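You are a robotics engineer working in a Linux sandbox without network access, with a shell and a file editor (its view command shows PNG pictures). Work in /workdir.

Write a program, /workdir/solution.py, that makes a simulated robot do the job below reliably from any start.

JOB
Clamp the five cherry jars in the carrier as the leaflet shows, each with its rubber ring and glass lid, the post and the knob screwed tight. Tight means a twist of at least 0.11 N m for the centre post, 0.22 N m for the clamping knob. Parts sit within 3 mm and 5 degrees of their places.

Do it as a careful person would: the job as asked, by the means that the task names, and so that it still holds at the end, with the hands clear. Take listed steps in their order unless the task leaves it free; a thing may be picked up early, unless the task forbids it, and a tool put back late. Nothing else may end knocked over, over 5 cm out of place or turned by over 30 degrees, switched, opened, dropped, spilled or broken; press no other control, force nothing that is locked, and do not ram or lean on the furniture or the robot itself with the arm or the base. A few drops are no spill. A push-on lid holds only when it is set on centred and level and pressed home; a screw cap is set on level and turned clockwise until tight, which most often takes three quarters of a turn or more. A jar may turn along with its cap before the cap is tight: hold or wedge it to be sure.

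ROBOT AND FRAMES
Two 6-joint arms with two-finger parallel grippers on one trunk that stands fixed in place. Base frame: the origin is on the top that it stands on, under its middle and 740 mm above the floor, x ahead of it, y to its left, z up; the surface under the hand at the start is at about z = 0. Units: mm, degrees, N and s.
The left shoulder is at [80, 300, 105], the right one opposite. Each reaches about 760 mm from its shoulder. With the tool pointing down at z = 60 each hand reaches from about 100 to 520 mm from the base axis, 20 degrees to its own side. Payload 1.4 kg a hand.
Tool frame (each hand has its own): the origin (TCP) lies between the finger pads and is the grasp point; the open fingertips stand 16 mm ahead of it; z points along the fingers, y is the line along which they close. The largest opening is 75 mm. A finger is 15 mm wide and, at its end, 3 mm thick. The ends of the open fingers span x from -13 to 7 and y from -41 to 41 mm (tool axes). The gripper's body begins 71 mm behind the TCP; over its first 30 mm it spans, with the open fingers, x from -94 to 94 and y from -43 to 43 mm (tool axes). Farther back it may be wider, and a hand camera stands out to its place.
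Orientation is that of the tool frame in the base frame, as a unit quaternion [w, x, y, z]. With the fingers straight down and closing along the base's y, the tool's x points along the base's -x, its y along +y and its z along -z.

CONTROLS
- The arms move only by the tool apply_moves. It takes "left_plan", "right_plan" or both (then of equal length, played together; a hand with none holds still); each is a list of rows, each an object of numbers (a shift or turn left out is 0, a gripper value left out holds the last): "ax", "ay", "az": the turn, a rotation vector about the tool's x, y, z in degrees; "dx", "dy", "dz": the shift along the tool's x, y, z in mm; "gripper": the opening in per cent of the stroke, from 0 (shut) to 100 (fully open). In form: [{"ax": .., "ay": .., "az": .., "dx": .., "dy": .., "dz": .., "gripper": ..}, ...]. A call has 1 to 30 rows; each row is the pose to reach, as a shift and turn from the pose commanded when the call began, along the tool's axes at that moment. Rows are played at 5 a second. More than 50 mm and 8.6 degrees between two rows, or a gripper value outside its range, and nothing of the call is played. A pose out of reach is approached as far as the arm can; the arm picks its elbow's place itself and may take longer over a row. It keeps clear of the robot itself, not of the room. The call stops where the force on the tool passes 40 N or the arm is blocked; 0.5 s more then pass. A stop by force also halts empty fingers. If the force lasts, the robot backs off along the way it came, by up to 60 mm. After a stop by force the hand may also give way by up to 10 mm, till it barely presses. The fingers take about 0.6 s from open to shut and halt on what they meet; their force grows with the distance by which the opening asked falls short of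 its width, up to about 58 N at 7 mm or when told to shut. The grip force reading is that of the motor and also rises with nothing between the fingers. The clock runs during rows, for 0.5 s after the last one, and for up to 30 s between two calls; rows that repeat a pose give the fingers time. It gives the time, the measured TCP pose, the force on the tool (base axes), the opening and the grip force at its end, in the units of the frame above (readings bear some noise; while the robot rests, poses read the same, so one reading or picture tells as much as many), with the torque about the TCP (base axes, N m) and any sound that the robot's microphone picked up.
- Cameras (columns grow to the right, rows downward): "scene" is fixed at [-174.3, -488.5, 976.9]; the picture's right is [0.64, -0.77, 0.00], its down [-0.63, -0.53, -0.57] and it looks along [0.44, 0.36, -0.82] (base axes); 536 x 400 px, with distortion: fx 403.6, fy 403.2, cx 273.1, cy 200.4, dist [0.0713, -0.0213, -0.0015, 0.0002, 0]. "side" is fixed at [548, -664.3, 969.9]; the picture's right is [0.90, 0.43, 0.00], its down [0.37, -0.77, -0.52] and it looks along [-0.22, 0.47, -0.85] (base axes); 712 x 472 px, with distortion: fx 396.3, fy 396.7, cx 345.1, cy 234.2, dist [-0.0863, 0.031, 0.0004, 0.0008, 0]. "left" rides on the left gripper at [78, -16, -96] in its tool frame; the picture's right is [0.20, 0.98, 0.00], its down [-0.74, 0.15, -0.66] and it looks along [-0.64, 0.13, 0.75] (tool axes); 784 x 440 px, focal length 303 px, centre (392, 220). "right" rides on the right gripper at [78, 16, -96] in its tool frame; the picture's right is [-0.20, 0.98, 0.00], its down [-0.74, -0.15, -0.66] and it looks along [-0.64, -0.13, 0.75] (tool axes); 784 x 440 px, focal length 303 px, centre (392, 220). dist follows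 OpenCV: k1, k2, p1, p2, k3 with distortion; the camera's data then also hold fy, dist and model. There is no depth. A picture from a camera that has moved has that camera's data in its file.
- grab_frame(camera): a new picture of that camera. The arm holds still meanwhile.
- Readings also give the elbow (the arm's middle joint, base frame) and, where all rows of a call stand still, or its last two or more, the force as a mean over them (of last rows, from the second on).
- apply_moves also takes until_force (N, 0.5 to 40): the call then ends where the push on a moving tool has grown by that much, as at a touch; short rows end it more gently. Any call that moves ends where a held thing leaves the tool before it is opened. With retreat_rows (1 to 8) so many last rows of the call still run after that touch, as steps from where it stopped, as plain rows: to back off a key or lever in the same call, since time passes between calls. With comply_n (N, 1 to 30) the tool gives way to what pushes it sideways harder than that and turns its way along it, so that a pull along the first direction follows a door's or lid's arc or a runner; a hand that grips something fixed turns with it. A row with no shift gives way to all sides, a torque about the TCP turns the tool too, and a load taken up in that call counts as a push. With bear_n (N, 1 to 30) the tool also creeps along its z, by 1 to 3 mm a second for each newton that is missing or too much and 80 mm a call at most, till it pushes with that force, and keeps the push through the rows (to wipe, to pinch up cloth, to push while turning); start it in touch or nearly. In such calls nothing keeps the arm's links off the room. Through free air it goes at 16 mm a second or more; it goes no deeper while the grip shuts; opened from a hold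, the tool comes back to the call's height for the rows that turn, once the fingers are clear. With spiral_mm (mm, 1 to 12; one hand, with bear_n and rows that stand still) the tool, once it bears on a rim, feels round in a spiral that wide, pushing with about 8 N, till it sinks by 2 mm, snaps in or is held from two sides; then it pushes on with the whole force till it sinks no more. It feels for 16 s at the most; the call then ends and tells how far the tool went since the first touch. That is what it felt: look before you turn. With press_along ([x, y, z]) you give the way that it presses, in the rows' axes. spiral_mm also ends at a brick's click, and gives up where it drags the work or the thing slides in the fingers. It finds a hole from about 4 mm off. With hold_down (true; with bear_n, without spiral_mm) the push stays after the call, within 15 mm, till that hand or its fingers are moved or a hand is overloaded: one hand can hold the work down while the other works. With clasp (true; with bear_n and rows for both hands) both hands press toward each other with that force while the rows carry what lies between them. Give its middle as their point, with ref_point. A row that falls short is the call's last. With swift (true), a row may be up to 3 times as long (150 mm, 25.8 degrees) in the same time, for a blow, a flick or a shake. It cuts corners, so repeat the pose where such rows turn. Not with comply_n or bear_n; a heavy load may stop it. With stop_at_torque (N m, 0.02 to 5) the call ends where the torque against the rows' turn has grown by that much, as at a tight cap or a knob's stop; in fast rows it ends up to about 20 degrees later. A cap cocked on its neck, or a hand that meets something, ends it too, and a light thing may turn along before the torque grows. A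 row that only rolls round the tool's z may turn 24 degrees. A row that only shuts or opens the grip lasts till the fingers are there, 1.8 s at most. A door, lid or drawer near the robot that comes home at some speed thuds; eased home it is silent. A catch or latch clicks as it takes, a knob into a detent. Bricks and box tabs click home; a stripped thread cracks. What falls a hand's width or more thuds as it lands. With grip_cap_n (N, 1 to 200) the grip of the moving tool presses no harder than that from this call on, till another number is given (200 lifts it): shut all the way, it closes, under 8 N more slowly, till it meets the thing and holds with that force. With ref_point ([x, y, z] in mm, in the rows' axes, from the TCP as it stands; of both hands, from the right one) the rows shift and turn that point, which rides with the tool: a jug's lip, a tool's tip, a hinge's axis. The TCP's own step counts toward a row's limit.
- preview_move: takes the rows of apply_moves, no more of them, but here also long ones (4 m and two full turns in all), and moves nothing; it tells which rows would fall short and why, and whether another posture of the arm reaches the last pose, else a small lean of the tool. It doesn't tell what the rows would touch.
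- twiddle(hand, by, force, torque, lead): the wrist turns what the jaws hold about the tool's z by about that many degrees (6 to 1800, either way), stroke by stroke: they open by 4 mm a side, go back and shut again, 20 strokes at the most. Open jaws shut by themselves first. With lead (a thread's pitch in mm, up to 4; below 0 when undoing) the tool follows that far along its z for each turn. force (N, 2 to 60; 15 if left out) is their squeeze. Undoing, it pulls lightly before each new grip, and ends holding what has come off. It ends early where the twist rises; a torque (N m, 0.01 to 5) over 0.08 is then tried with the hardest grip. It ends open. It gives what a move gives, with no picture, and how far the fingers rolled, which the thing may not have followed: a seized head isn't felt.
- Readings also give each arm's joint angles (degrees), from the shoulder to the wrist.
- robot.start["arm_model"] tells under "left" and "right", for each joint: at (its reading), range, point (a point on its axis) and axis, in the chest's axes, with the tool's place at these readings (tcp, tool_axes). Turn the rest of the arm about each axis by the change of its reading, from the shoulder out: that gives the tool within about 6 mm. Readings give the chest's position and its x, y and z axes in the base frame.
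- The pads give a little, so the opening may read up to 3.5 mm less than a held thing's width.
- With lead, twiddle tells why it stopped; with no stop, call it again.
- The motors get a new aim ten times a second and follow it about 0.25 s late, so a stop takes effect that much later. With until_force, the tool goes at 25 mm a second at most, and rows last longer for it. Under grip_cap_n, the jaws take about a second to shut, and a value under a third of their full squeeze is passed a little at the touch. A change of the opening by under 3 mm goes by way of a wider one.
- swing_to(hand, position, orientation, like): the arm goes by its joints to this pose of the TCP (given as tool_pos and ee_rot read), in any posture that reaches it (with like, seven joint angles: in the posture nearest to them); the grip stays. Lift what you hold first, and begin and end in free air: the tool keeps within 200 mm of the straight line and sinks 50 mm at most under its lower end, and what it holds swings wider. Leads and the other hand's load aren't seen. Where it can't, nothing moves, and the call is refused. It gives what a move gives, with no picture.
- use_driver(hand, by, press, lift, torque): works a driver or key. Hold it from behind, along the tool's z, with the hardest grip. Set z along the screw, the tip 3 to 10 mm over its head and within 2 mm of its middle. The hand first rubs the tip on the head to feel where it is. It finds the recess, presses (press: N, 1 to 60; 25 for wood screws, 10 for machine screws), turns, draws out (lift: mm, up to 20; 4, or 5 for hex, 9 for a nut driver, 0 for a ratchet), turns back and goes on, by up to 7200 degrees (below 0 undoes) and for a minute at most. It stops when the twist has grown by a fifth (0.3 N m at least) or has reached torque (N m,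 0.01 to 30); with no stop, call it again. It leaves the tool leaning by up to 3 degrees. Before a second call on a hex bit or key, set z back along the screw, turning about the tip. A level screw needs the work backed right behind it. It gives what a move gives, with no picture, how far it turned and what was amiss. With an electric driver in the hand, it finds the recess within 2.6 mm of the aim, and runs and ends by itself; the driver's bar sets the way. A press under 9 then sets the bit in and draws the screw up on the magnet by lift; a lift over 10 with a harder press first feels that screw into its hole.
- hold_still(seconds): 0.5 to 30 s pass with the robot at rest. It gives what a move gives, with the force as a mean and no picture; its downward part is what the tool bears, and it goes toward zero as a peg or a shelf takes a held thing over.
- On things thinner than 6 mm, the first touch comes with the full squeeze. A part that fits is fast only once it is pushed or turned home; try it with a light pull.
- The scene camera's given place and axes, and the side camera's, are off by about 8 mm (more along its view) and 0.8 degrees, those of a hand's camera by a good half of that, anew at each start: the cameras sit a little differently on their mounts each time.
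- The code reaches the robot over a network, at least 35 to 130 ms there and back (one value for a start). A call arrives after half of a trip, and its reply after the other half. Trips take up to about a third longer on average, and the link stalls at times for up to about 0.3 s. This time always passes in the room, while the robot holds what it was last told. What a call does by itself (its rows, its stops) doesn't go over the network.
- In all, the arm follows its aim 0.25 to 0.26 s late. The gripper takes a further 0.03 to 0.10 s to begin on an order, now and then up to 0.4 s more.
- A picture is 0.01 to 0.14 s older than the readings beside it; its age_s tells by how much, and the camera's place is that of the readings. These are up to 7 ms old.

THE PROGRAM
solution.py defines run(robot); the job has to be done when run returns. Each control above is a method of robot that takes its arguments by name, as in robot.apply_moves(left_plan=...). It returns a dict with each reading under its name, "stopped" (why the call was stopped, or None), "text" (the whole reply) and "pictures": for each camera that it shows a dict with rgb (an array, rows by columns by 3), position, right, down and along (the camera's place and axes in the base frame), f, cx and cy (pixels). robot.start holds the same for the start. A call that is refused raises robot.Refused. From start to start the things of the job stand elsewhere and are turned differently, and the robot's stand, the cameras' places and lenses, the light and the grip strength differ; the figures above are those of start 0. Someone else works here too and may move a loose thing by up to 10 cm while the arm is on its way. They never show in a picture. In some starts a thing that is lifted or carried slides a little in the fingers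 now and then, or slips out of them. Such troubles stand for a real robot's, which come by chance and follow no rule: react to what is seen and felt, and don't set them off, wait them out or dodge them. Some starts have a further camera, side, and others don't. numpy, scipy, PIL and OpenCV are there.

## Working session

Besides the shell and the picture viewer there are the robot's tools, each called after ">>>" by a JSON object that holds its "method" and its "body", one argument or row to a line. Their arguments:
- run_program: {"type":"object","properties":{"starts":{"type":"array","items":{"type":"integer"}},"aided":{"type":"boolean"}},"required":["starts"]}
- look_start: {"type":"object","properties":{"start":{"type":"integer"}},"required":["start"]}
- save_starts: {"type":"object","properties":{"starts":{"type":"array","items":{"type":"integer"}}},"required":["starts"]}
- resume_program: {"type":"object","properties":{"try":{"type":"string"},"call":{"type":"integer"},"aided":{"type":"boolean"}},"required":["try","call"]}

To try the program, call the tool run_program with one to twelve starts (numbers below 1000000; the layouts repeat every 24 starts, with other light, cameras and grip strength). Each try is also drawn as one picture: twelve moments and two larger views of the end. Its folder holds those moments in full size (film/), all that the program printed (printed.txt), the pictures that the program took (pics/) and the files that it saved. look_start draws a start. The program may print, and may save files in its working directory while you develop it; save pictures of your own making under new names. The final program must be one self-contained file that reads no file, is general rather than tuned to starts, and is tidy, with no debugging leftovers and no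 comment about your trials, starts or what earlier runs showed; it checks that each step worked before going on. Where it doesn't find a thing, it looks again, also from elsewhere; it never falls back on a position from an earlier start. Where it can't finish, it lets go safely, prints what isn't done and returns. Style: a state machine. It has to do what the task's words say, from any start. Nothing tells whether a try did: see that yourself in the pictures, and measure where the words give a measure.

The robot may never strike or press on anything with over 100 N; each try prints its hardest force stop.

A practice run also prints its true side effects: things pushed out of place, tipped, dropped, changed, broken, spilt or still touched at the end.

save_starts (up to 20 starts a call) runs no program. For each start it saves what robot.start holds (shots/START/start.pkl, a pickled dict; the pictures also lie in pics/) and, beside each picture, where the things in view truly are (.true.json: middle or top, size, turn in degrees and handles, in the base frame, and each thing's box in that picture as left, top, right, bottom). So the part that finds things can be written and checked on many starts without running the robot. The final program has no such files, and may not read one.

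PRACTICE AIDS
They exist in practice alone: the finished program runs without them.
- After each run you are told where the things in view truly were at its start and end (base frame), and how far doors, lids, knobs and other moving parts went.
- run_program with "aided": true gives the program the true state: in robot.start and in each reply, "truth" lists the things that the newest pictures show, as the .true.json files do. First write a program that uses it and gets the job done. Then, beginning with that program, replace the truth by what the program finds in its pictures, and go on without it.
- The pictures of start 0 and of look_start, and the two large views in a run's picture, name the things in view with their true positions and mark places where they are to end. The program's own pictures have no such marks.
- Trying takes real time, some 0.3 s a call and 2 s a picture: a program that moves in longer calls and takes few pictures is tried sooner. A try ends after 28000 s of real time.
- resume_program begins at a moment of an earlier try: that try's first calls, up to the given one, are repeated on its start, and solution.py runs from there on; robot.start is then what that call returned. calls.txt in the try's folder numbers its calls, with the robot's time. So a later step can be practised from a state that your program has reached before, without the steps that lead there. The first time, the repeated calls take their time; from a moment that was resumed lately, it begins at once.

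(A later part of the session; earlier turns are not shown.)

```bash
cd /workdir; cat src/f_scene.py src/g_room.py
```

```text
# ---------------------------------------------------------------- finding and following things in pictures

TABLE_STEP, TABLE_CORNER, TABLE_SIZE = 2.5, np.array([-120., -900.]), (370, 720)

# Per kind: height at which it shows best from above, inner and outer radius there, radius that tells its turn.
FOOTPRINTS = {"carrier": (22, 28, 34, POCKET_RADIUS), "ring": (2, 23, 29, 33), "lid": (9, 0, 27, 0),
              "star": (6, 0, 22, 45), "jar": (45, 0, 24, 0), "washer": (7, 0, 12, 0), "knob": (17, 0, 17, 0),
              "stand": (10, 0, 26, 0)}


def flat(xy, yaw=0.):
    """Sigma of a thing that stays level on what it stands on."""
    return [xy, xy, 0, 0, 0, yaw]


def from_above(image, camera, height):
    """The image laid onto a level plane, with x along its columns and y along its rows."""
    plane = inv(camera)[:3] @ np.array([[TABLE_STEP, 0, TABLE_CORNER[0]], [0, TABLE_STEP, TABLE_CORNER[1]],
                                        [0, 0, height], [0, 0, 1]])
    lens = np.array([[FOCAL, 0, CENTRE[0]], [0, FOCAL, CENTRE[1]], [0, 0, 1]])
    laid = cv2.warpPerspective(image, lens @ plane, TABLE_SIZE, flags=cv2.INTER_LINEAR | cv2.WARP_INVERSE_MAP)
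    depth = plane[2, 0] * np.arange(TABLE_SIZE[0]) + plane[2, 1] * np.arange(TABLE_SIZE[1])[:, None] + plane[2, 2]
    return laid * ((depth > 40) & (depth < 640))


def band(inner, outer):
    """Averaging kernel over a circular band, and the direction of each of its cells."""
    reach = int(outer / TABLE_STEP) + 1
    y, x = np.mgrid[-reach:reach + 1, -reach:reach + 1] * TABLE_STEP
    cells = (np.hypot(x, y) >= inner) & (np.hypot(x, y) <= outer)
    return cells / cells.sum(), np.arctan2(y, x)


def candidates(picture, camera, kind, floor):
    """Poses at which the picture suggests a thing of this kind standing on that level, best first."""
    height, inner, outer, turn_radius = FOOTPRINTS[kind]
    kernel, direction = band(inner, outer)
    yaws = np.arange(0, PERIOD[kind], 4.) if turn_radius else np.zeros(1)
    spokes = polar(turn_radius / TABLE_STEP, yaws[:, None] + np.arange(0, 360, PERIOD[kind] or 360)).transpose(1, 2, 0)
    if kind == "carrier":
        laid = from_above(np.log(picture.smooth.mean(2) + 40), camera, floor + height)
        gx, gy = cv2.Scharr(laid, -1, 1, 0) / 32, cv2.Scharr(laid, -1, 0, 1) / 32
        energy = gx ** 2 + gy ** 2 + 3e-4
        laid = (cv2.filter2D((gx ** 2 - gy ** 2) / energy, -1, kernel * np.cos(2 * direction))
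                + cv2.filter2D(2 * gx * gy / energy, -1, kernel * np.sin(2 * direction)))
        laid = cv2.dilate(laid, np.ones((3, 3), np.uint8))
        response = np.max([np.mean([np.roll(laid, -np.round(spoke[::-1]).astype(int), (0, 1)) for spoke in five], 0)
                           for five in spokes], 0)
    else:
        laid = from_above(picture.map(kind) * ~picture.hidden, camera, floor + height)
        response = cv2.filter2D(laid, -1, kernel) - cv2.filter2D(laid, -1, band(outer + 5, outer + 12)[0])
    response = blurred(response, 1)
    peaks = np.argwhere((response == cv2.dilate(response, np.ones((17, 17), np.uint8))) & (response > .2))
    for row, column in sorted(peaks, key=lambda peak: -response[tuple(peak)])[:2 + 2 * COUNT[kind]]:
        yaw = yaws[sample(laid, spokes + [column, row]).sum(1).argmax()]
        yield upright([*(TABLE_CORNER + TABLE_STEP * np.array([column, row])), floor], yaw)


LEAFLET_LEAN, LEAFLET_STEP = 29.5, 4.
# The leaflet's drawings: across, up, radius, darkness.
LEAFLET_BLOTS = [(-101, 52, 37, .5), (101, 52, 34, 1), (-152, 130, 28, .4), (-50, 133, 29, .6), (50, 112, 18, .6),
                 (152, 112, 16, .5), (150, 145, 11, 1.5), (-152, 222, 31, .6), (-52, 212, 23, .4), (50, 220, 28, .4),
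                 (150, 220, 28, .3)] + [(across, 289, 9, .6) for across in range(-190, 90, 14)]


def find_leaflet(views):
    """Pose of the leaflet's lower edge, from (picture, camera pose) pairs."""
    up, across = np.mgrid[0:308:LEAFLET_STEP, -212:213:LEAFLET_STEP]
    pattern = np.max([darkness * (np.hypot(across - a, up - b) < radius) for a, b, radius, darkness in LEAFLET_BLOTS], 0)
    pattern = blurred(pattern.astype(np.float32), 1)
    pattern -= blurred(pattern, 6)
    maps = []
    for picture, camera in views:
        light, shown = np.clip(picture.colour[2], -1.5, .3), (~picture.hidden).astype(np.float32)
        maps.append((np.dstack([blurred(light, 1), shown]), inv(camera)))
    lens = np.array([[FOCAL, 0, CENTRE[0]], [0, FOCAL, CENTRE[1]], [0, 0, 1]])
    grid = np.array([[0, 0, 0], [-LEAFLET_STEP, 0, 720], [0, LEAFLET_STEP, 0], [0, 0, 1]])

    def best_at(x, yaw):
        frame, total = upright([x, 0, 0], yaw), 0
        for image, view in maps:
            plane = view[:3] @ frame @ turn(Y, LEAFLET_LEAN) @ grid
            laid = cv2.warpPerspective(image, lens @ plane, (361, len(up)), flags=cv2.INTER_LINEAR | cv2.WARP_INVERSE_MAP)
            shown = (laid[..., 1] > .99) & (plane[2, 0] * np.arange(361) + plane[2, 1] * up[:, :1] / LEAFLET_STEP + plane[2, 2] > 60)
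            shown = shown.astype(np.float32)
            total += shown * np.clip(blurred(laid[..., 0] * shown, 6) / (blurred(shown, 6) + 1e-6) - laid[..., 0], -.3, .3)
        scores = cv2.matchTemplate(total, pattern, cv2.TM_CCORR)[0]
        return scores.max() * (1 - .01 * abs(yaw)), x, yaw, frame @ shift(y=720 - 212 - LEAFLET_STEP * scores.argmax())
    best = max((best_at(x, 0) for x in range(400, 760, 12)), key=lambda hit: hit[0])
    for step in (2, 1):
        best = max((best_at(best[1] + 4 * step * i, best[2] + 2 * step * j) for i in (-1, 0, 1) for j in (-1, 0, 1)), key=lambda hit: hit[0])
    return best[3]


def to_easel(leaflet, points):
    """Distance, or a little less, from points to the wedge that the leaflet stands as."""
    x, y, z = np.moveaxis(apply(inv(leaflet), points), -1, 0)
    sine, cosine = polar(1, LEAFLET_LEAN)[::-1]
    return np.maximum.reduce([z * sine - x * cosine - 4, np.abs(y) - 216, z - 275, x - 260])


class Scene:
    """The arms and things as far as the hand cameras have shown them."""

    def __init__(self):
        self.belief = Belief()
        self.arms = {hand: Arm(self.belief, hand) for hand in SIDE}
        for arm in self.arms.values():
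            arm.trust_usual_posture()
        self.things, self.leaflet, self.rack = [], None, np.zeros((0, 4))

    def all(self, kind):
        return [thing for thing in self.things if thing.kind == kind]

    def one(self, kind):
        return next(iter(self.all(kind)), None)

    def wall(self):
        """How far ahead there is room for certain."""
        return max([690.] + [thing.at[0] + 45 for thing in self.things])

    def add(self, kind, pose, sigma, parent=None):
        self.things.append(Thing(self.belief, kind, pose, sigma, parent))
        return self.things[-1]

    def forget(self, thing):
        for child in [other for other in self.things if other.parent is thing]:
            self.forget(child)
        self.things.remove(thing)
        self.belief.dismiss(thing)

    def picture_of(self, arm, shot):
        """A Picture for a camera's reply; the arm is taken to the readings that came with it."""
        camera = shift(*shot["position"])
        camera[:3, :3] = Rotation.from_matrix(np.transpose([shot["right"], shot["down"], shot["along"]])).as_matrix()
        arm.moved_to(inverse(arm.hand, camera @ inv(nominal_mount(arm.hand))))
        picture = Picture(shot["rgb"], np.median(arm.tints, 0) if arm.tints else None)
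        picture.hidden = finger_mask(arm.mount, arm.gap)
        return picture

    def link(self, arm, thing):
        """Matrix from the filter's errors to the step of a thing against the arm's camera."""
        return adjoint(inv(thing.pose)) @ (thing.jacobian() - arm.jacobian())

    def fit(self, arm, picture, kind, pose, covariance, skip=None):
        view = inv(arm.camera)
        T = view @ pose
        middle, size = apply(T, np.array([[0, 0, HEIGHT[kind] / 2]]))[0], np.hypot(RADIUS[kind], HEIGHT[kind] / 2)
        others = []
        for other in self.things:
            if other is not skip and other.credit > .5:
                place = view @ other.pose
                centre = apply(place, np.array([[0, 0, HEIGHT[other.kind] / 2]]))[0]
                reach = np.hypot(RADIUS[other.kind], HEIGHT[other.kind] / 2)
                along = np.clip(centre @ middle / (middle @ middle), 0, 1)
                if norm(centre - along * middle) < reach + size * along:
                    others.append((other.kind, place))
        return Fit(picture, kind, T, covariance, others)

    def accept(self, arm, thing, fit):
        self.belief.update(self.link(arm, thing), fit.information, fit.pull)
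        thing.credit = min(max(thing.credit, 0) + 2 * fit.quality * fit.outline.share, 4)
        thing.seen = True

    def measure(self, arm, picture, thing, doubt=None):
        """Fit a thing where it is expected, or within doubt (a sigma) of there; a good fit corrects the belief."""
        covariance = self.belief.spread(self.link(arm, thing)) + (0 if doubt is None else thing.noise(doubt))
        fit = self.fit(arm, picture, thing.kind, thing.pose, covariance, thing)
        if fit.good:
            if doubt is not None:
                thing.loosen(doubt)
            self.accept(arm, thing, fit)
        return fit

    def follow(self, arm, picture):
        """Measure all known things in the picture, the ones that show best first."""
        places = {thing: (inv(arm.camera) @ thing.pose)[:3, 3] for thing in self.things}
        for thing in sorted(self.things, key=lambda thing: (norm(places[thing]) - RADIUS[thing.kind]) * TRICKY.get(thing.kind, 1)):
            thing.seen = False
            if shows_well(arm.camera, thing.at) or norm(places[thing]) < 200:
                fit = self.measure(arm, picture, thing)
                if fit.absent:
                    thing.credit = min(thing.credit, 2) - 200 / max(norm(places[thing]), 200)

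    def sight(self, arm, picture, kind):
        """Guess and fit for each thing of a kind that stands loose in the picture and was not seen there yet."""
        floors = [0.] if kind != "ring" else [RACK_HEIGHT] if self.leaflet is None else [RACK_HEIGHT, 0.]
        for floor in floors:
            for pose in candidates(picture, arm.camera, kind, floor):
                taken = any(thing.seen and overlap(kind, pose, thing) for thing in self.things)
                if not taken and self.possible(arm, pose[:3, 3]):
                    doubt = np.add(flat(7 if kind == "jar" else 4, 4 * bool(PERIOD[kind])), [0, 0, 4, 1, 1, 0])
                    stale = next((thing for thing in self.all(kind) if overlap(kind, pose, thing)), None)
                    fit = self.fit(arm, picture, kind, pose, np.diag(doubt ** 2), stale)
                    if fit.good and fit.outline.share > .5:
                        yield pose, fit

    def discover(self, arm, picture, kinds):
        """Add the things of these kinds that the picture shows and that are not known yet."""
        for kind in kinds:
            for pose, fit in self.sight(arm, picture, kind):
                self.accept(arm, self.add(kind, pose, unplaced(kind)), fit)

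    def missed(self, kind):
        """The loose things of a kind that the pictures no longer bear out."""
        return [thing for thing in self.all(kind)
                if thing.credit < .5 and not (thing.seen or thing.placed or isinstance(thing.parent, Arm))]

    def refind(self, arm, picture):
        """Take what shows in a new place for the nearest thing of its kind that is missed."""
        for kind in [kind for kind in FOOTPRINTS if self.missed(kind) or len(self.all(kind)) < COUNT[kind]]:
            for pose, fit in self.sight(arm, picture, kind):
                there = [thing for thing in self.all(kind) if overlap(kind, pose, thing)]
                if not there and len(self.all(kind)) < COUNT[kind]:
                    there = [self.add(kind, pose, unplaced(kind))]
                thing = min(there or self.missed(kind), key=lambda thing: norm(thing.at - pose[:3, 3]), default=None)
                if thing and not thing.placed and thing is not arm.held:
                    self.move(thing, pose)
                    self.accept(arm, thing, fit)

    def move(self, thing, pose):
        """Put a thing elsewhere on the table; what it carries is taken to have turned as little as may be."""
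        change = yaw_of(pose) - yaw_of(thing.pose)
        for child in [other for other in self.things if other.parent is thing]:
            child.local = turn(Z, wrap(change, PERIOD[thing.kind] or 1) - change) @ child.local
        thing.put(pose, unplaced(thing.kind))

    def possible(self, arm, point):
        """Whether a place is within reach, in good view, and clear of the robot's feet and the leaflet."""
        reach = min(norm((point - base_of(hand))[:2]) for hand in SIDE)
        ray = np.linspace(arm.camera[:3, 3], point, 30)
        return (70 < reach < 720 and norm(point[:2]) > 65 and shows_well(arm.camera, point)
                and (self.leaflet is None or to_easel(self.leaflet, ray).min() > 0))

    def prune(self, spare=0):
        """Forget the loose things that are least borne out where they overlap others or are too many."""
        kept = []
        for thing in sorted(self.things, key=lambda thing: (thing.parent is None, -thing.credit)):
            many = sum(other.kind == thing.kind for other in kept) >= COUNT[thing.kind] + spare * (thing.credit > 0)
            clash = any(overlap(thing.kind, thing.pose, other) for other in kept if other.parent is None)
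            if thing.parent is None and (many or clash):
                self.forget(thing)
            else:
                kept.append(thing)

    def survey(self, shots):
        """Build the scene from (arm, camera reply) pairs: find the things, then measure them all afresh."""
        start = self.belief.covariance.copy()
        for arm in self.arms.values():
            pictures = [Picture(shot["rgb"]) for owner, shot in shots if owner is arm]
            arm.tints, arm.mount = [picture.tint for picture in pictures], find_mount(arm.hand, pictures, arm.gap)
        views = []
        for arm, shot in shots:
            picture = self.picture_of(arm, shot)
            self.follow(arm, picture)
            self.discover(arm, picture, FOOTPRINTS)
            self.prune(spare=3)
            views.append((picture, arm, arm.q))
        self.leaflet = find_leaflet([(picture, arm.true_pose(q) @ arm.mount) for picture, arm, q in views])
        for thing in [thing for thing in self.things if to_easel(self.leaflet, thing.at[None])[0] < -10]:
            self.forget(thing)
        self.prune(spare=1)
        self.belief.covariance = np.pad(start / 2, (0, len(self.belief.covariance) - len(start)))
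        for thing in self.things:
            thing.put(thing.local, flat(8, 3 * bool(PERIOD[thing.kind])))
            thing.credit = min(thing.credit, .6)
        for picture, arm, q in views:
            arm.moved_to(q)
            self.follow(arm, picture)
        self.prune()
        rings = np.array(sorted((ring.at for ring in self.all("ring")), key=lambda at: at[1]))
        if len(rings) > 1:
            along = (rings[-1] - rings[0]) / norm(rings[-1] - rings[0])
            self.rack = np.array([[*at[:2], 17, RACK_HEIGHT]
                                  for at in segment(rings[0] - 30 * along, rings[-1] + 30 * along, 10)[0]])


def unplaced(kind):
    return np.add(flat(50, 30 * bool(PERIOD[kind])), [0, 0, .1, .05, .05, 0])


def shows_well(camera, point):
    """Whether a place is near enough, and seen steeply enough, to be measured."""
    ray = point - camera[:3, 3]
    return norm(ray) < 540 and -ray[2] > .3 * norm(ray) and ray @ camera[:3, 2] > 0


def overlap(kind, pose, thing):
    """Whether a thing of this kind at this pose would stand in another one's place."""
    radii = [min(RADIUS[k], 30) if k == "star" else RADIUS[k] for k in (kind, thing.kind)]
    return norm((pose[:3, 3] - thing.at)[:2]) < .8 * sum(radii) and thing.at[2] < 40


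# ---------------------------------------------------------------- keeping clear of the room

OPEN = 75.
# Sections of a finger: place along the tool, rear edge, thickness.
FINGER_SECTIONS = [(16, -4.4, 2.8), (9, -11, 4), (2, -17, 5), (-5, -23, 6.3), (-11, -29, 7.4), (-24, -40, 12.5),
                   (-36, -53, 17.5), (-48, -70, 22.5), (-60, -94, 24.3), (-72, -94, 24.3)]
FINGER = np.array([[x, y, z] for z, rear, thick in FINGER_SECTIONS
                   for x in np.linspace(rear, 7, 2 + int((7 - rear) / 13)) for y in (0, thick)])
BODY_BALLS = np.array([[x, y, -86, 15] for x in (-78, -55, -32, -9) for y in (-32, 0, 32)]
                      + [[-44, 0, z, 36] for z in (-112, -140, -166)])
CAMERA_BALLS = np.array([[x, y, -11, 13] for x in (-12, 12) for y in (-12, 12)] + [[0, 34, -22, 11], [0, 58, -30, 11]])
MAST = [0, 0, 58, 1500]
MIRRORED = {"right": np.ones(6), "left": np.array([-1., 1, 1, 1, -1, -1])}
PARKED = {hand: signs * [-45, -15, 80, 70, 0, 0] for hand, signs in MIRRORED.items()}


def hand_balls(hand):
    """Balls (centre and radius, tool frame) that cover a gripper's body and camera."""
    return np.vstack([BODY_BALLS, np.c_[apply(nominal_mount(hand), CAMERA_BALLS[:, :3]), CAMERA_BALLS[:, 3]]])


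def arm_balls(arm, q):
    """Centres and radii of balls that cover an arm, fingers aside."""
    frames = arm.true_links(q)
    shoulder, elbow, wrist = (frame[..., None, :3, 3] for frame in frames[1:4])
    hand = hand_balls(arm.hand)
    along = np.array([0, .25, .5, .75, 1])[:, None]
    centres = [apply(frames[6], hand[:, :3]), frames[4][..., None, :3, 3], elbow + (wrist - elbow) * along,
               shoulder + (elbow - shoulder) * along[2:4]]
    return np.concatenate(centres, -2), np.r_[hand[:, 3], 42, 52, 38, 38, 38, 48, 42, 42]


def finger_points(gap):
    return np.vstack([(FINGER + [0, gap / 2, 0]) * [1, side, 1] for side in (1, -1)])


def skin(kind):
    """Points on the rims of a kind's columns."""
    return np.array([[*(polar(radius, angle) + [x, y]), z] for x, y, radius, top in COLUMNS[kind]
                     for angle in np.linspace(0, 360, 3 + int(radius / 2.5), endpoint=False)
                     for z in np.linspace(0, top, 1 + int(top / 30 + .75))])


def columns_of(kind, pose):
    """Upright columns (x, y, radius, top) that cover a thing at this pose."""
    if tilt_of(pose) > 12:
        points = apply(pose, skin(kind))
        return np.c_[points[:, :2], np.full(len(points), 5), points[:, 2]]
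    columns = np.array(COLUMNS[kind], float)
    tops = apply(pose, columns[:, [0, 1, 3]])
    return np.c_[tops[:, :2], columns[:, 2], tops[:, 2]]


def to_columns(points, columns):
    """Distance from each point to the nearest column."""
    low, high = np.nanmin(points, (0, 1)) - 110, np.nanmax(points, (0, 1)) + 110
    near = ((columns[:, :2] + columns[:, 2:3] > low[:2]) & (columns[:, :2] - columns[:, 2:3] < high[:2])).all(1)
    x, y, radius, top = columns[near & (columns[:, 3] > low[2])].T.astype(np.float32)
    points = points.astype(np.float32)
    out = np.hypot(points[..., :1] - x, points[..., 1:2] - y) - radius
    over = points[..., 2:] - top
    return np.where((out > 0) & (over > 0), np.hypot(out, over), np.maximum(out, over)).min(-1, initial=110)


class Room:
    """What one arm has to keep clear of while the other is parked.

    Fingers and load may touch the snug things, and then the table too.
    """

    def __init__(self, scene, arm, gap=None, snug=(), gone=(), empty=False):
        self.arm, self.snug = arm, bool(snug)
        self.points = finger_points(arm.gap if gap is None else gap)
        load = None if empty else arm.held
        self.level = load.local if load and load.kind == "jar" else None
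        if load:
            self.points = np.vstack([self.points, apply(load.local, skin(load.kind))])
        things = [thing for thing in scene.things if thing.kind in COLUMNS and thing is not arm.held and thing not in gone]
        columns = {thing: columns_of(thing.kind, thing.pose) for thing in things}
        other = scene.arms[OTHER[arm.hand]]
        fixed = np.vstack([MAST, [*base_of(other.hand)[:2], 55, 140], scene.rack])
        self.everything = np.vstack([fixed, *columns.values()])
        self.others = np.vstack([fixed[:2] if snug else fixed, [*base_of(arm.hand)[:2], 45, 130],
                                 *[columns[thing] for thing in things if thing not in snug]])
        self.leaflet, self.wall = scene.leaflet, scene.wall()
        centres, radii = arm_balls(other, PARKED[other.hand])
        fingers = apply(other.true_pose(PARKED[other.hand]), np.array([[-10., 0, -25]]))
        self.other_arm = np.vstack([centres, fingers]), np.r_[radii, 60]

    def to_furniture(self, points):
        distance = self.wall - points[..., 0]
        if self.leaflet is not None:
            distance = np.minimum(distance, to_easel(self.leaflet, points))
        centres, radii = self.other_arm
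        near = norm(centres - points.mean(-2, keepdims=True)).min(0) < 450
        if near.any():
            apart = norm(points[..., ::3, None, :] - centres[near]) - radii[near] - 25
            distance[..., ::3] = np.minimum(distance[..., ::3], apart.min(-1))
        return distance

    def clearance(self, qs):
        """Least distance to anything for each set of joint angles; far below zero beyond the joints' range."""
        qs = np.reshape(qs, (-1, 6))
        result, valid = np.full(len(qs), -99.), joint_room(qs) > 0
        if valid.any():
            centres, radii = arm_balls(self.arm, qs[valid])
            body = np.minimum.reduce([to_columns(centres, self.everything), centres[..., 2],
                                      self.to_furniture(centres)]) - radii
            points = apply(self.arm.true_pose(qs[valid]), self.points)
            tips = np.minimum.reduce([to_columns(points, self.others), points[..., 2] + 50 * self.snug,
                                      self.to_furniture(points)])
            result[valid] = np.minimum(body.min(1), tips.min(1))
        return result

    def levelled(self, qs):
        """The same postures, but with a held jar kept upright."""
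        if self.level is None:
            return qs
        load = self.arm.true_pose(qs) @ self.level
        return self.arm.joints_for(shift(*load[:, :3, 3].T) @ turn(Z, yaw_of(load)) @ inv(self.level))

    def headroom(self, qs, ends):
        """Height of fingers and load over a jar that might stand anywhere but near the ends of the way."""
        poses = self.arm.true_pose(qs)
        away = norm(poses[:, None, :2, 3] - self.arm.true_pose(ends)[:, :2, 3]).min(1)
        return apply(poses, self.points)[..., 2].min(1) + 15 - np.clip(away - 30, 0, HEIGHT["jar"])

    def line(self, a, b):
        qs = np.linspace(a, b, 3 + int(effort(a, b) / 14))
        qs[1:-1] = self.levelled(qs[1:-1])
        return qs

    def vias(self, a, b, count):
        """Postures to pass through: above and beside both ends, and high ones between them."""
        rng = np.random.default_rng(count)
        steps = np.array([[0, 0, z] for z in (15, 35, 60, 95)]
                         + [[*polar(r, angle), z] for angle in range(0, 360, 45) for r, z in ((60, 10), (110, 45))])
        near = [self.arm.joints_for(shift(*steps.T) @ self.arm.true_pose(q)) for q in (a, b)]
        between = a + (b - a) * rng.uniform(0, 1, (count, 1)) + rng.normal(0, 1, (count, 6)) * [14, 16, 14, 14, 10, 20]
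        between = np.clip(between - [0, 12, 0, 4, 0, 0], Q_LOW + 4, Q_HIGH - 4)
        qs = np.vstack(near + [self.levelled(between)])
        clear = self.clearance(qs) * (joint_room(qs) > 1)
        return qs[(clear > 15) | (clear > 3) & (np.arange(len(qs)) < 2 * len(steps))]

    def route(self, a, b):
        """Postures from a to b with as much room as a short way allows, or None. Ways are checked only as needed."""
        least = min(5, *(self.clearance([a, b]) - 1.5))
        for count in (30, 120):
            nodes = np.vstack([a, b, self.vias(a, b, count)])
            cost, checked = effort(nodes[:, None], nodes[None]) * 1.25 + 25, set()
            while len(checked) < 5 * count:
                total, previous = dijkstra(cost, indices=1, return_predecessors=True)
                if not np.isfinite(total[0]):
                    break
                path = [0]
                while path[-1] != 1:
                    path.append(previous[path[-1]])
                fresh = [edge for edge in zip(path, path[1:]) if edge not in checked]
                if not fresh:
                    return np.vstack([a] + [self.line(nodes[i], nodes[j])[1:] for i, j in zip(path, path[1:])])
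                for i, j in fresh:
                    qs = self.line(nodes[i], nodes[j])
                    clear, high = self.clearance(qs), np.nan_to_num(self.headroom(qs, nodes[:2]))
                    risk = 12 * np.exp(-np.maximum(clear, 0) / 9) + 2 * ramp(high, 35, 0)
                    price = effort(nodes[i], nodes[j]) * (1 + risk.mean()) + 25
                    cost[i, j] = cost[j, i] = price if clear[1:-1].min() > least else np.inf
                    checked.add((i, j))
        return None


def effort(a, b):
    """About how far the hand's parts travel between two postures."""
    return norm((a - b) * [7, 7, 6, 4, 3, 2])
```

```bash
cd /workdir; cat src/h_body.py src/i_grasp.py
```

```text
# ---------------------------------------------------------------- moving

ROW_KEYS = ("dx", "dy", "dz", "ax", "ay", "az")


class Trouble(Exception):
    """A step did not go as planned."""


def paced(hand, qs, steps):
    """Rows along a run of postures, each at most its step (mm) long, with a gentle start and end."""
    poses = forward(hand, qs)
    moves = vector_of(inv(poses[:-1]) @ poses[1:])
    steps = np.broadcast_to(steps, len(qs))
    lengths = np.maximum(norm(moves[:, :3]), 5.6 * norm(moves[:, 3:])) / np.minimum(steps[:-1], steps[1:])
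    along = np.r_[0, np.cumsum(lengths + 1e-6)]
    weights = np.ones(int(along[-1]) + 2)
    weights[[0, -1]] = .5
    stops = np.cumsum(weights) / weights.sum() * along[-1]
    return np.stack([np.interp(stops, along, joint) for joint in qs.T], 1)


class Body:
    """The robot's controls, in terms of where the tools truly are."""

    def __init__(self, robot, scene):
        self.robot, self.scene = robot, scene
        self.take(robot.start)

    def take(self, reply):
        self.reply = reply
        for hand, arm in self.scene.arms.items():
            read = shift(*reply[hand + "_tool_pos"])
            read[:3, :3] = Rotation.from_quat(np.roll(reply[hand + "_ee_rot"], -1)).as_matrix()
            arm.moved_to(inverse(hand, read))
            arm.gap = reply[hand + "_finger_gap"]
        return reply

    def play(self, arm, qs, gap=None, **options):
        """One row for each posture. Rows count from the measured pose, which takes out any lasting lag."""
        if not np.isfinite(qs).all():
            raise Trouble("a pose is out of reach")
        aim = forward(arm.hand, arm.q)
        for start in range(0, len(qs), 30):
            poses = forward(arm.hand, qs[start:start + 30])
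            rows = [dict(zip(ROW_KEYS, map(float, step))) for step in vector_of(inv(aim) @ poses)]
            if gap is not None:
                rows = [dict(row, gripper=min(100 * gap / OPEN, 100.)) for row in rows]
            if self.take(self.robot.apply_moves(**{arm.hand + "_plan": rows}, **options))["stopped"]:
                return False
            aim = poses[-1]
        return True

    def glide(self, arm, pose, step=15., **options):
        """Move the tool in a straight line."""
        start = arm.pose
        way = difference(pose, start)
        qs = arm.joints_for(np.array([nudged(start, part * way) for part in np.linspace(0, 1, 9)]))
        if not np.isfinite(qs).all():
            raise Trouble("a pose is out of reach")
        rows = paced(arm.hand, qs, step)
        return self.play(arm, np.vstack([rows, rows[-1]]), **options)

    def settle(self, arm, pose, within, tries=4):
        """Correct the tool's pose till the readings put it within so many mm of the one asked for."""
        for _ in range(tries):
            error = difference(pose, arm.pose)
            if max(norm(error[:2]), abs(error[2]) / 2, norm(error[3:]) / 1.5) < within:
                return True
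            if not self.glide(arm, pose):
                break
        return False

    def sweep(self, arm, goal):
        """Go straight to a posture, high above the table."""
        rows = paced(arm.hand, np.linspace(arm.q, goal, 20), 44)
        if not self.play(arm, np.vstack([rows, rows[-1]])):
            raise Trouble("the arm was stopped on its way")

    def travel(self, arm, goal, short=0., gap=None):
        """Go to a posture by a clear way, or stop so far short of it."""
        room = Room(self.scene, arm, gap=max(gap or 0, arm.gap))
        qs = room.route(arm.q, goal)
        if qs is None:
            raise Trouble("no clear way")
        if short:
            left = norm(forward(arm.hand, qs)[:, :3, 3] - forward(arm.hand, goal)[:3, 3]) + effort(qs, goal) / 4
            qs = qs[:max(np.argmax(left < 1.25 * short), 1)]
        if len(qs) > 1:
            rows = paced(arm.hand, qs, np.clip(room.clearance(qs), 10, 30 if arm.held else 42))
            if not self.play(arm, np.vstack([rows, rows[-1]]), gap):
                raise Trouble("the arm was stopped on its way")

    def grip(self, arm, gap, force=200.):
        self.play(arm, np.tile(arm.q, (2, 1)), gap, grip_cap_n=force)

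    def shoot(self, arm):
        return self.robot.grab_frame(camera=arm.hand)["pictures"][arm.hand]


# ---------------------------------------------------------------- choosing grasps

class Grip(NamedTuple):
    width: float    # of the part between the pads
    tip: float      # height of the lowest fingertip over the part's underside
    depth: float    # where along the fingers the part's axis crosses the pads
    force: float
    over: float     # height of the hand above its grasp before it comes down
    lift: float     # straight up after the grasp
    mouth: float    # height above its place at which the part first meets what it fits on


GRIPS = {"post": Grip(18.5, 55, 3, 200, 25, 26, 6),
         "jar": Grip(56, 36, 4, 40, 48, 25, 14),
         "ring": Grip(57, -1.5, 12.5, 2, 25, 20, 10),
         "lid": Grip(56.6, 2.5, 11, 25, 28, 20, 7),
         "star": Grip(27, 8, 8, 40, 32, 20, 39),
         "washer": Grip(24, 2, 11.5, 25, 28, 20, 19),
         "knob": Grip(35.5, 10, 8, 40, 30, 20, 9)}
HOVER = 6.
YAW_STEP = 7.2
YAWS, PITCHES = np.arange(0, 360, YAW_STEP), np.array([-20., -10, 0, 8, 16, 24, 31, 38, 45, 52])
STEADINESS = 1 / (1 + (PITCHES[:, None] / 35) ** 2)


class Place(NamedTuple):
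    """Where a part is to be put, in the frame of its holder (None for a halfway stop on the table)."""
    holder: Thing
    local: np.ndarray

    @property
    def pose(self):
        return self.local if self.holder is None else self.holder.pose @ self.local


class Plan(NamedTuple):
    merit: float
    arm: Arm
    thing: Thing
    grasp: np.ndarray
    place: Place


def grasp_of(kind, yaw, pitch):
    """Tool pose in a part's frame: the pads stay upright while the hand leans forward by pitch."""
    grip, (cosine, sine) = GRIPS[kind], polar(1, pitch)
    ahead = .06 * pitch
    height = grip.tip + (16 - grip.depth) * cosine + np.maximum((7 - ahead) * sine, (-4.4 - ahead) * sine)
    return shift(z=height) @ turn(Z, yaw) @ turn(Y, -pitch) @ DOWN @ shift(-ahead, 0, -grip.depth)


def all_grasps(kind):
    """Table of grasps by pitch and yaw."""
    return grasp_of(kind, *np.meshgrid(YAWS, PITCHES))


def yaw_merits(kind):
    """The fingers go beside a ring's tab and on the post's flats."""
    if kind == "ring":
        return 1. * (np.abs(np.abs(wrap(YAWS, 180)) - 52) < 8)
    return 1 - .5 * (np.abs(wrap(YAWS - 30, 60)) > 12) * (kind == "post")


def turns_of(kind):
    """The turns with which a part is equally right in its place."""
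    return {"ring": YAWS[:1], "star": YAWS[::10]}.get(kind, YAWS)


def approach_gap(kind):
    return min(GRIPS[kind].width + 24, OPEN)


def release_gap(kind):
    return GRIPS[kind].width + 9


def level(pose):
    return upright(pose[:3, 3], yaw_of(pose))


def merits(room, tools, heights):
    """How well, from 0 to 1, the arm fits at each tool pose and so far above it."""
    qs = room.arm.joints_for(shift(z=np.array(heights, float))[:, None] @ tools.reshape(-1, 4, 4))
    slack = joint_room(qs).min(0)
    result, reached = np.zeros(len(slack)), slack > 1.5
    if reached.any():
        clear = room.clearance(qs[:, reached]).reshape(len(heights), -1).min(0)
        result[reached] = (clear > 1.5) * (1 - np.exp(-np.abs(clear) / 8)) * (1 - np.exp(-slack[reached] / 4))
    return result.reshape(tools.shape[:-2])


def room_at(scene, arm, thing, pose, gap):
    """The room around a hand that takes or leaves a thing at a pose."""
    snug = [other for other in scene.things if other is thing or norm((other.at - pose[:3, 3])[:2]) < 15]
    return Room(scene, arm, gap, snug, gone=[thing], empty=True)


def pick_merits(scene, arm, thing, pose):
    grip, room = GRIPS[thing.kind], room_at(scene, arm, thing, pose, approach_gap(thing.kind))
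    return merits(room, level(pose) @ all_grasps(thing.kind), (0, grip.lift, grip.over))


def place_merits(scene, arm, thing, place, tools):
    top = HOVER + 2 + GRIPS[thing.kind].mouth * (place.holder is not None)
    return merits(room_at(scene, arm, thing, place.pose, release_gap(thing.kind)), tools, (0, top / 2, top))


def best_turn(kind, table):
    """A table of grasp merits at a place, given that the part may be turned as suits the grasp."""
    return np.max([np.roll(table, -round(angle / YAW_STEP), 1) for angle in turns_of(kind)], 0)


def best_plan(table, arm, thing, place):
    index = np.unravel_index(table.argmax(), table.shape)
    return Plan(table[index], arm, thing, all_grasps(thing.kind)[index], place)


def free_spots(scene, thing, target):
    """A few bare spots on the table that suit the arms nearest to a thing and to its target."""
    grid = np.reshape(np.meshgrid(np.arange(130., 450, 20), np.arange(-460., 461, 20), [0.]), (3, -1)).T
    columns = np.vstack([MAST, scene.rack] + [columns_of(other.kind, other.pose) for other in scene.things if other is not thing])
    room = np.minimum(to_columns(grid[None], columns)[0], to_easel(scene.leaflet, grid)) - RADIUS[thing.kind]
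    cost = 400 * np.exp(-room / 25)
    for point in (thing.at, target):
        base = min(map(base_of, SIDE), key=lambda base: norm(base - point))
        cost += np.abs(norm((grid - base)[:, :2]) - 300)
    for _ in range(4):
        best = cost.argmin()
        if room[best] > 12:
            yield grid[best]
        cost[norm(grid - grid[best]) < 90] = np.inf


def relay_plan(scene, thing, picks, seats):
    """The best way to bring a thing to a spot on the table from where it can go on to its place."""
    kind, plans = thing.kind, []
    for spot in free_spots(scene, thing, scene.one("carrier").at):
        there = {arm: pick_merits(scene, arm, thing, upright(spot)) for arm in picks}
        for steps, yaw in enumerate(YAWS[:len(YAWS) // len(turns_of(kind))]):
            turned = {arm: np.roll(table, -steps, 1) for arm, table in there.items()}
            onward = max((turned[arm] * yaw_merits(kind) * seats[arm]).max() for arm in seats)
            plans += [best_plan(picks[arm] * best_turn(kind, turned[arm]) * STEADINESS ** .2 * onward * (.1 if kind == "post" else .55),
                                arm, thing, Place(None, upright(spot, yaw))) for arm in picks]
    return plans


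def plan_for(scene, things, places):
    """Arm, thing and grasp for the hardest of some places, or None."""
    kind, arms = things[0].kind, scene.arms.values()
    choices = [{arm: STEADINESS * best_turn(kind, place_merits(scene, arm, things[0], place, place.pose @ all_grasps(kind)))
                for arm in arms} for place in places]
    place, seats = min(zip(places, choices), key=lambda choice: max(table.max() for table in choice[1].values()))
    picks = {thing: {arm: pick_merits(scene, arm, thing, thing.pose) * yaw_merits(kind) for arm in arms} for thing in things}
    plans = [best_plan(picks[thing][arm] * seats[arm], arm, thing, place) for thing in things for arm in arms]
    if max(plan.merit for plan in plans) < .5:
        thing = max(things, key=lambda thing: max((table * STEADINESS).max() for table in picks[thing].values()))
        plans += relay_plan(scene, thing, picks[thing], seats)
    plan = max(plans, key=lambda plan: plan.merit)
    return plan if plan.merit > 0 else None
```

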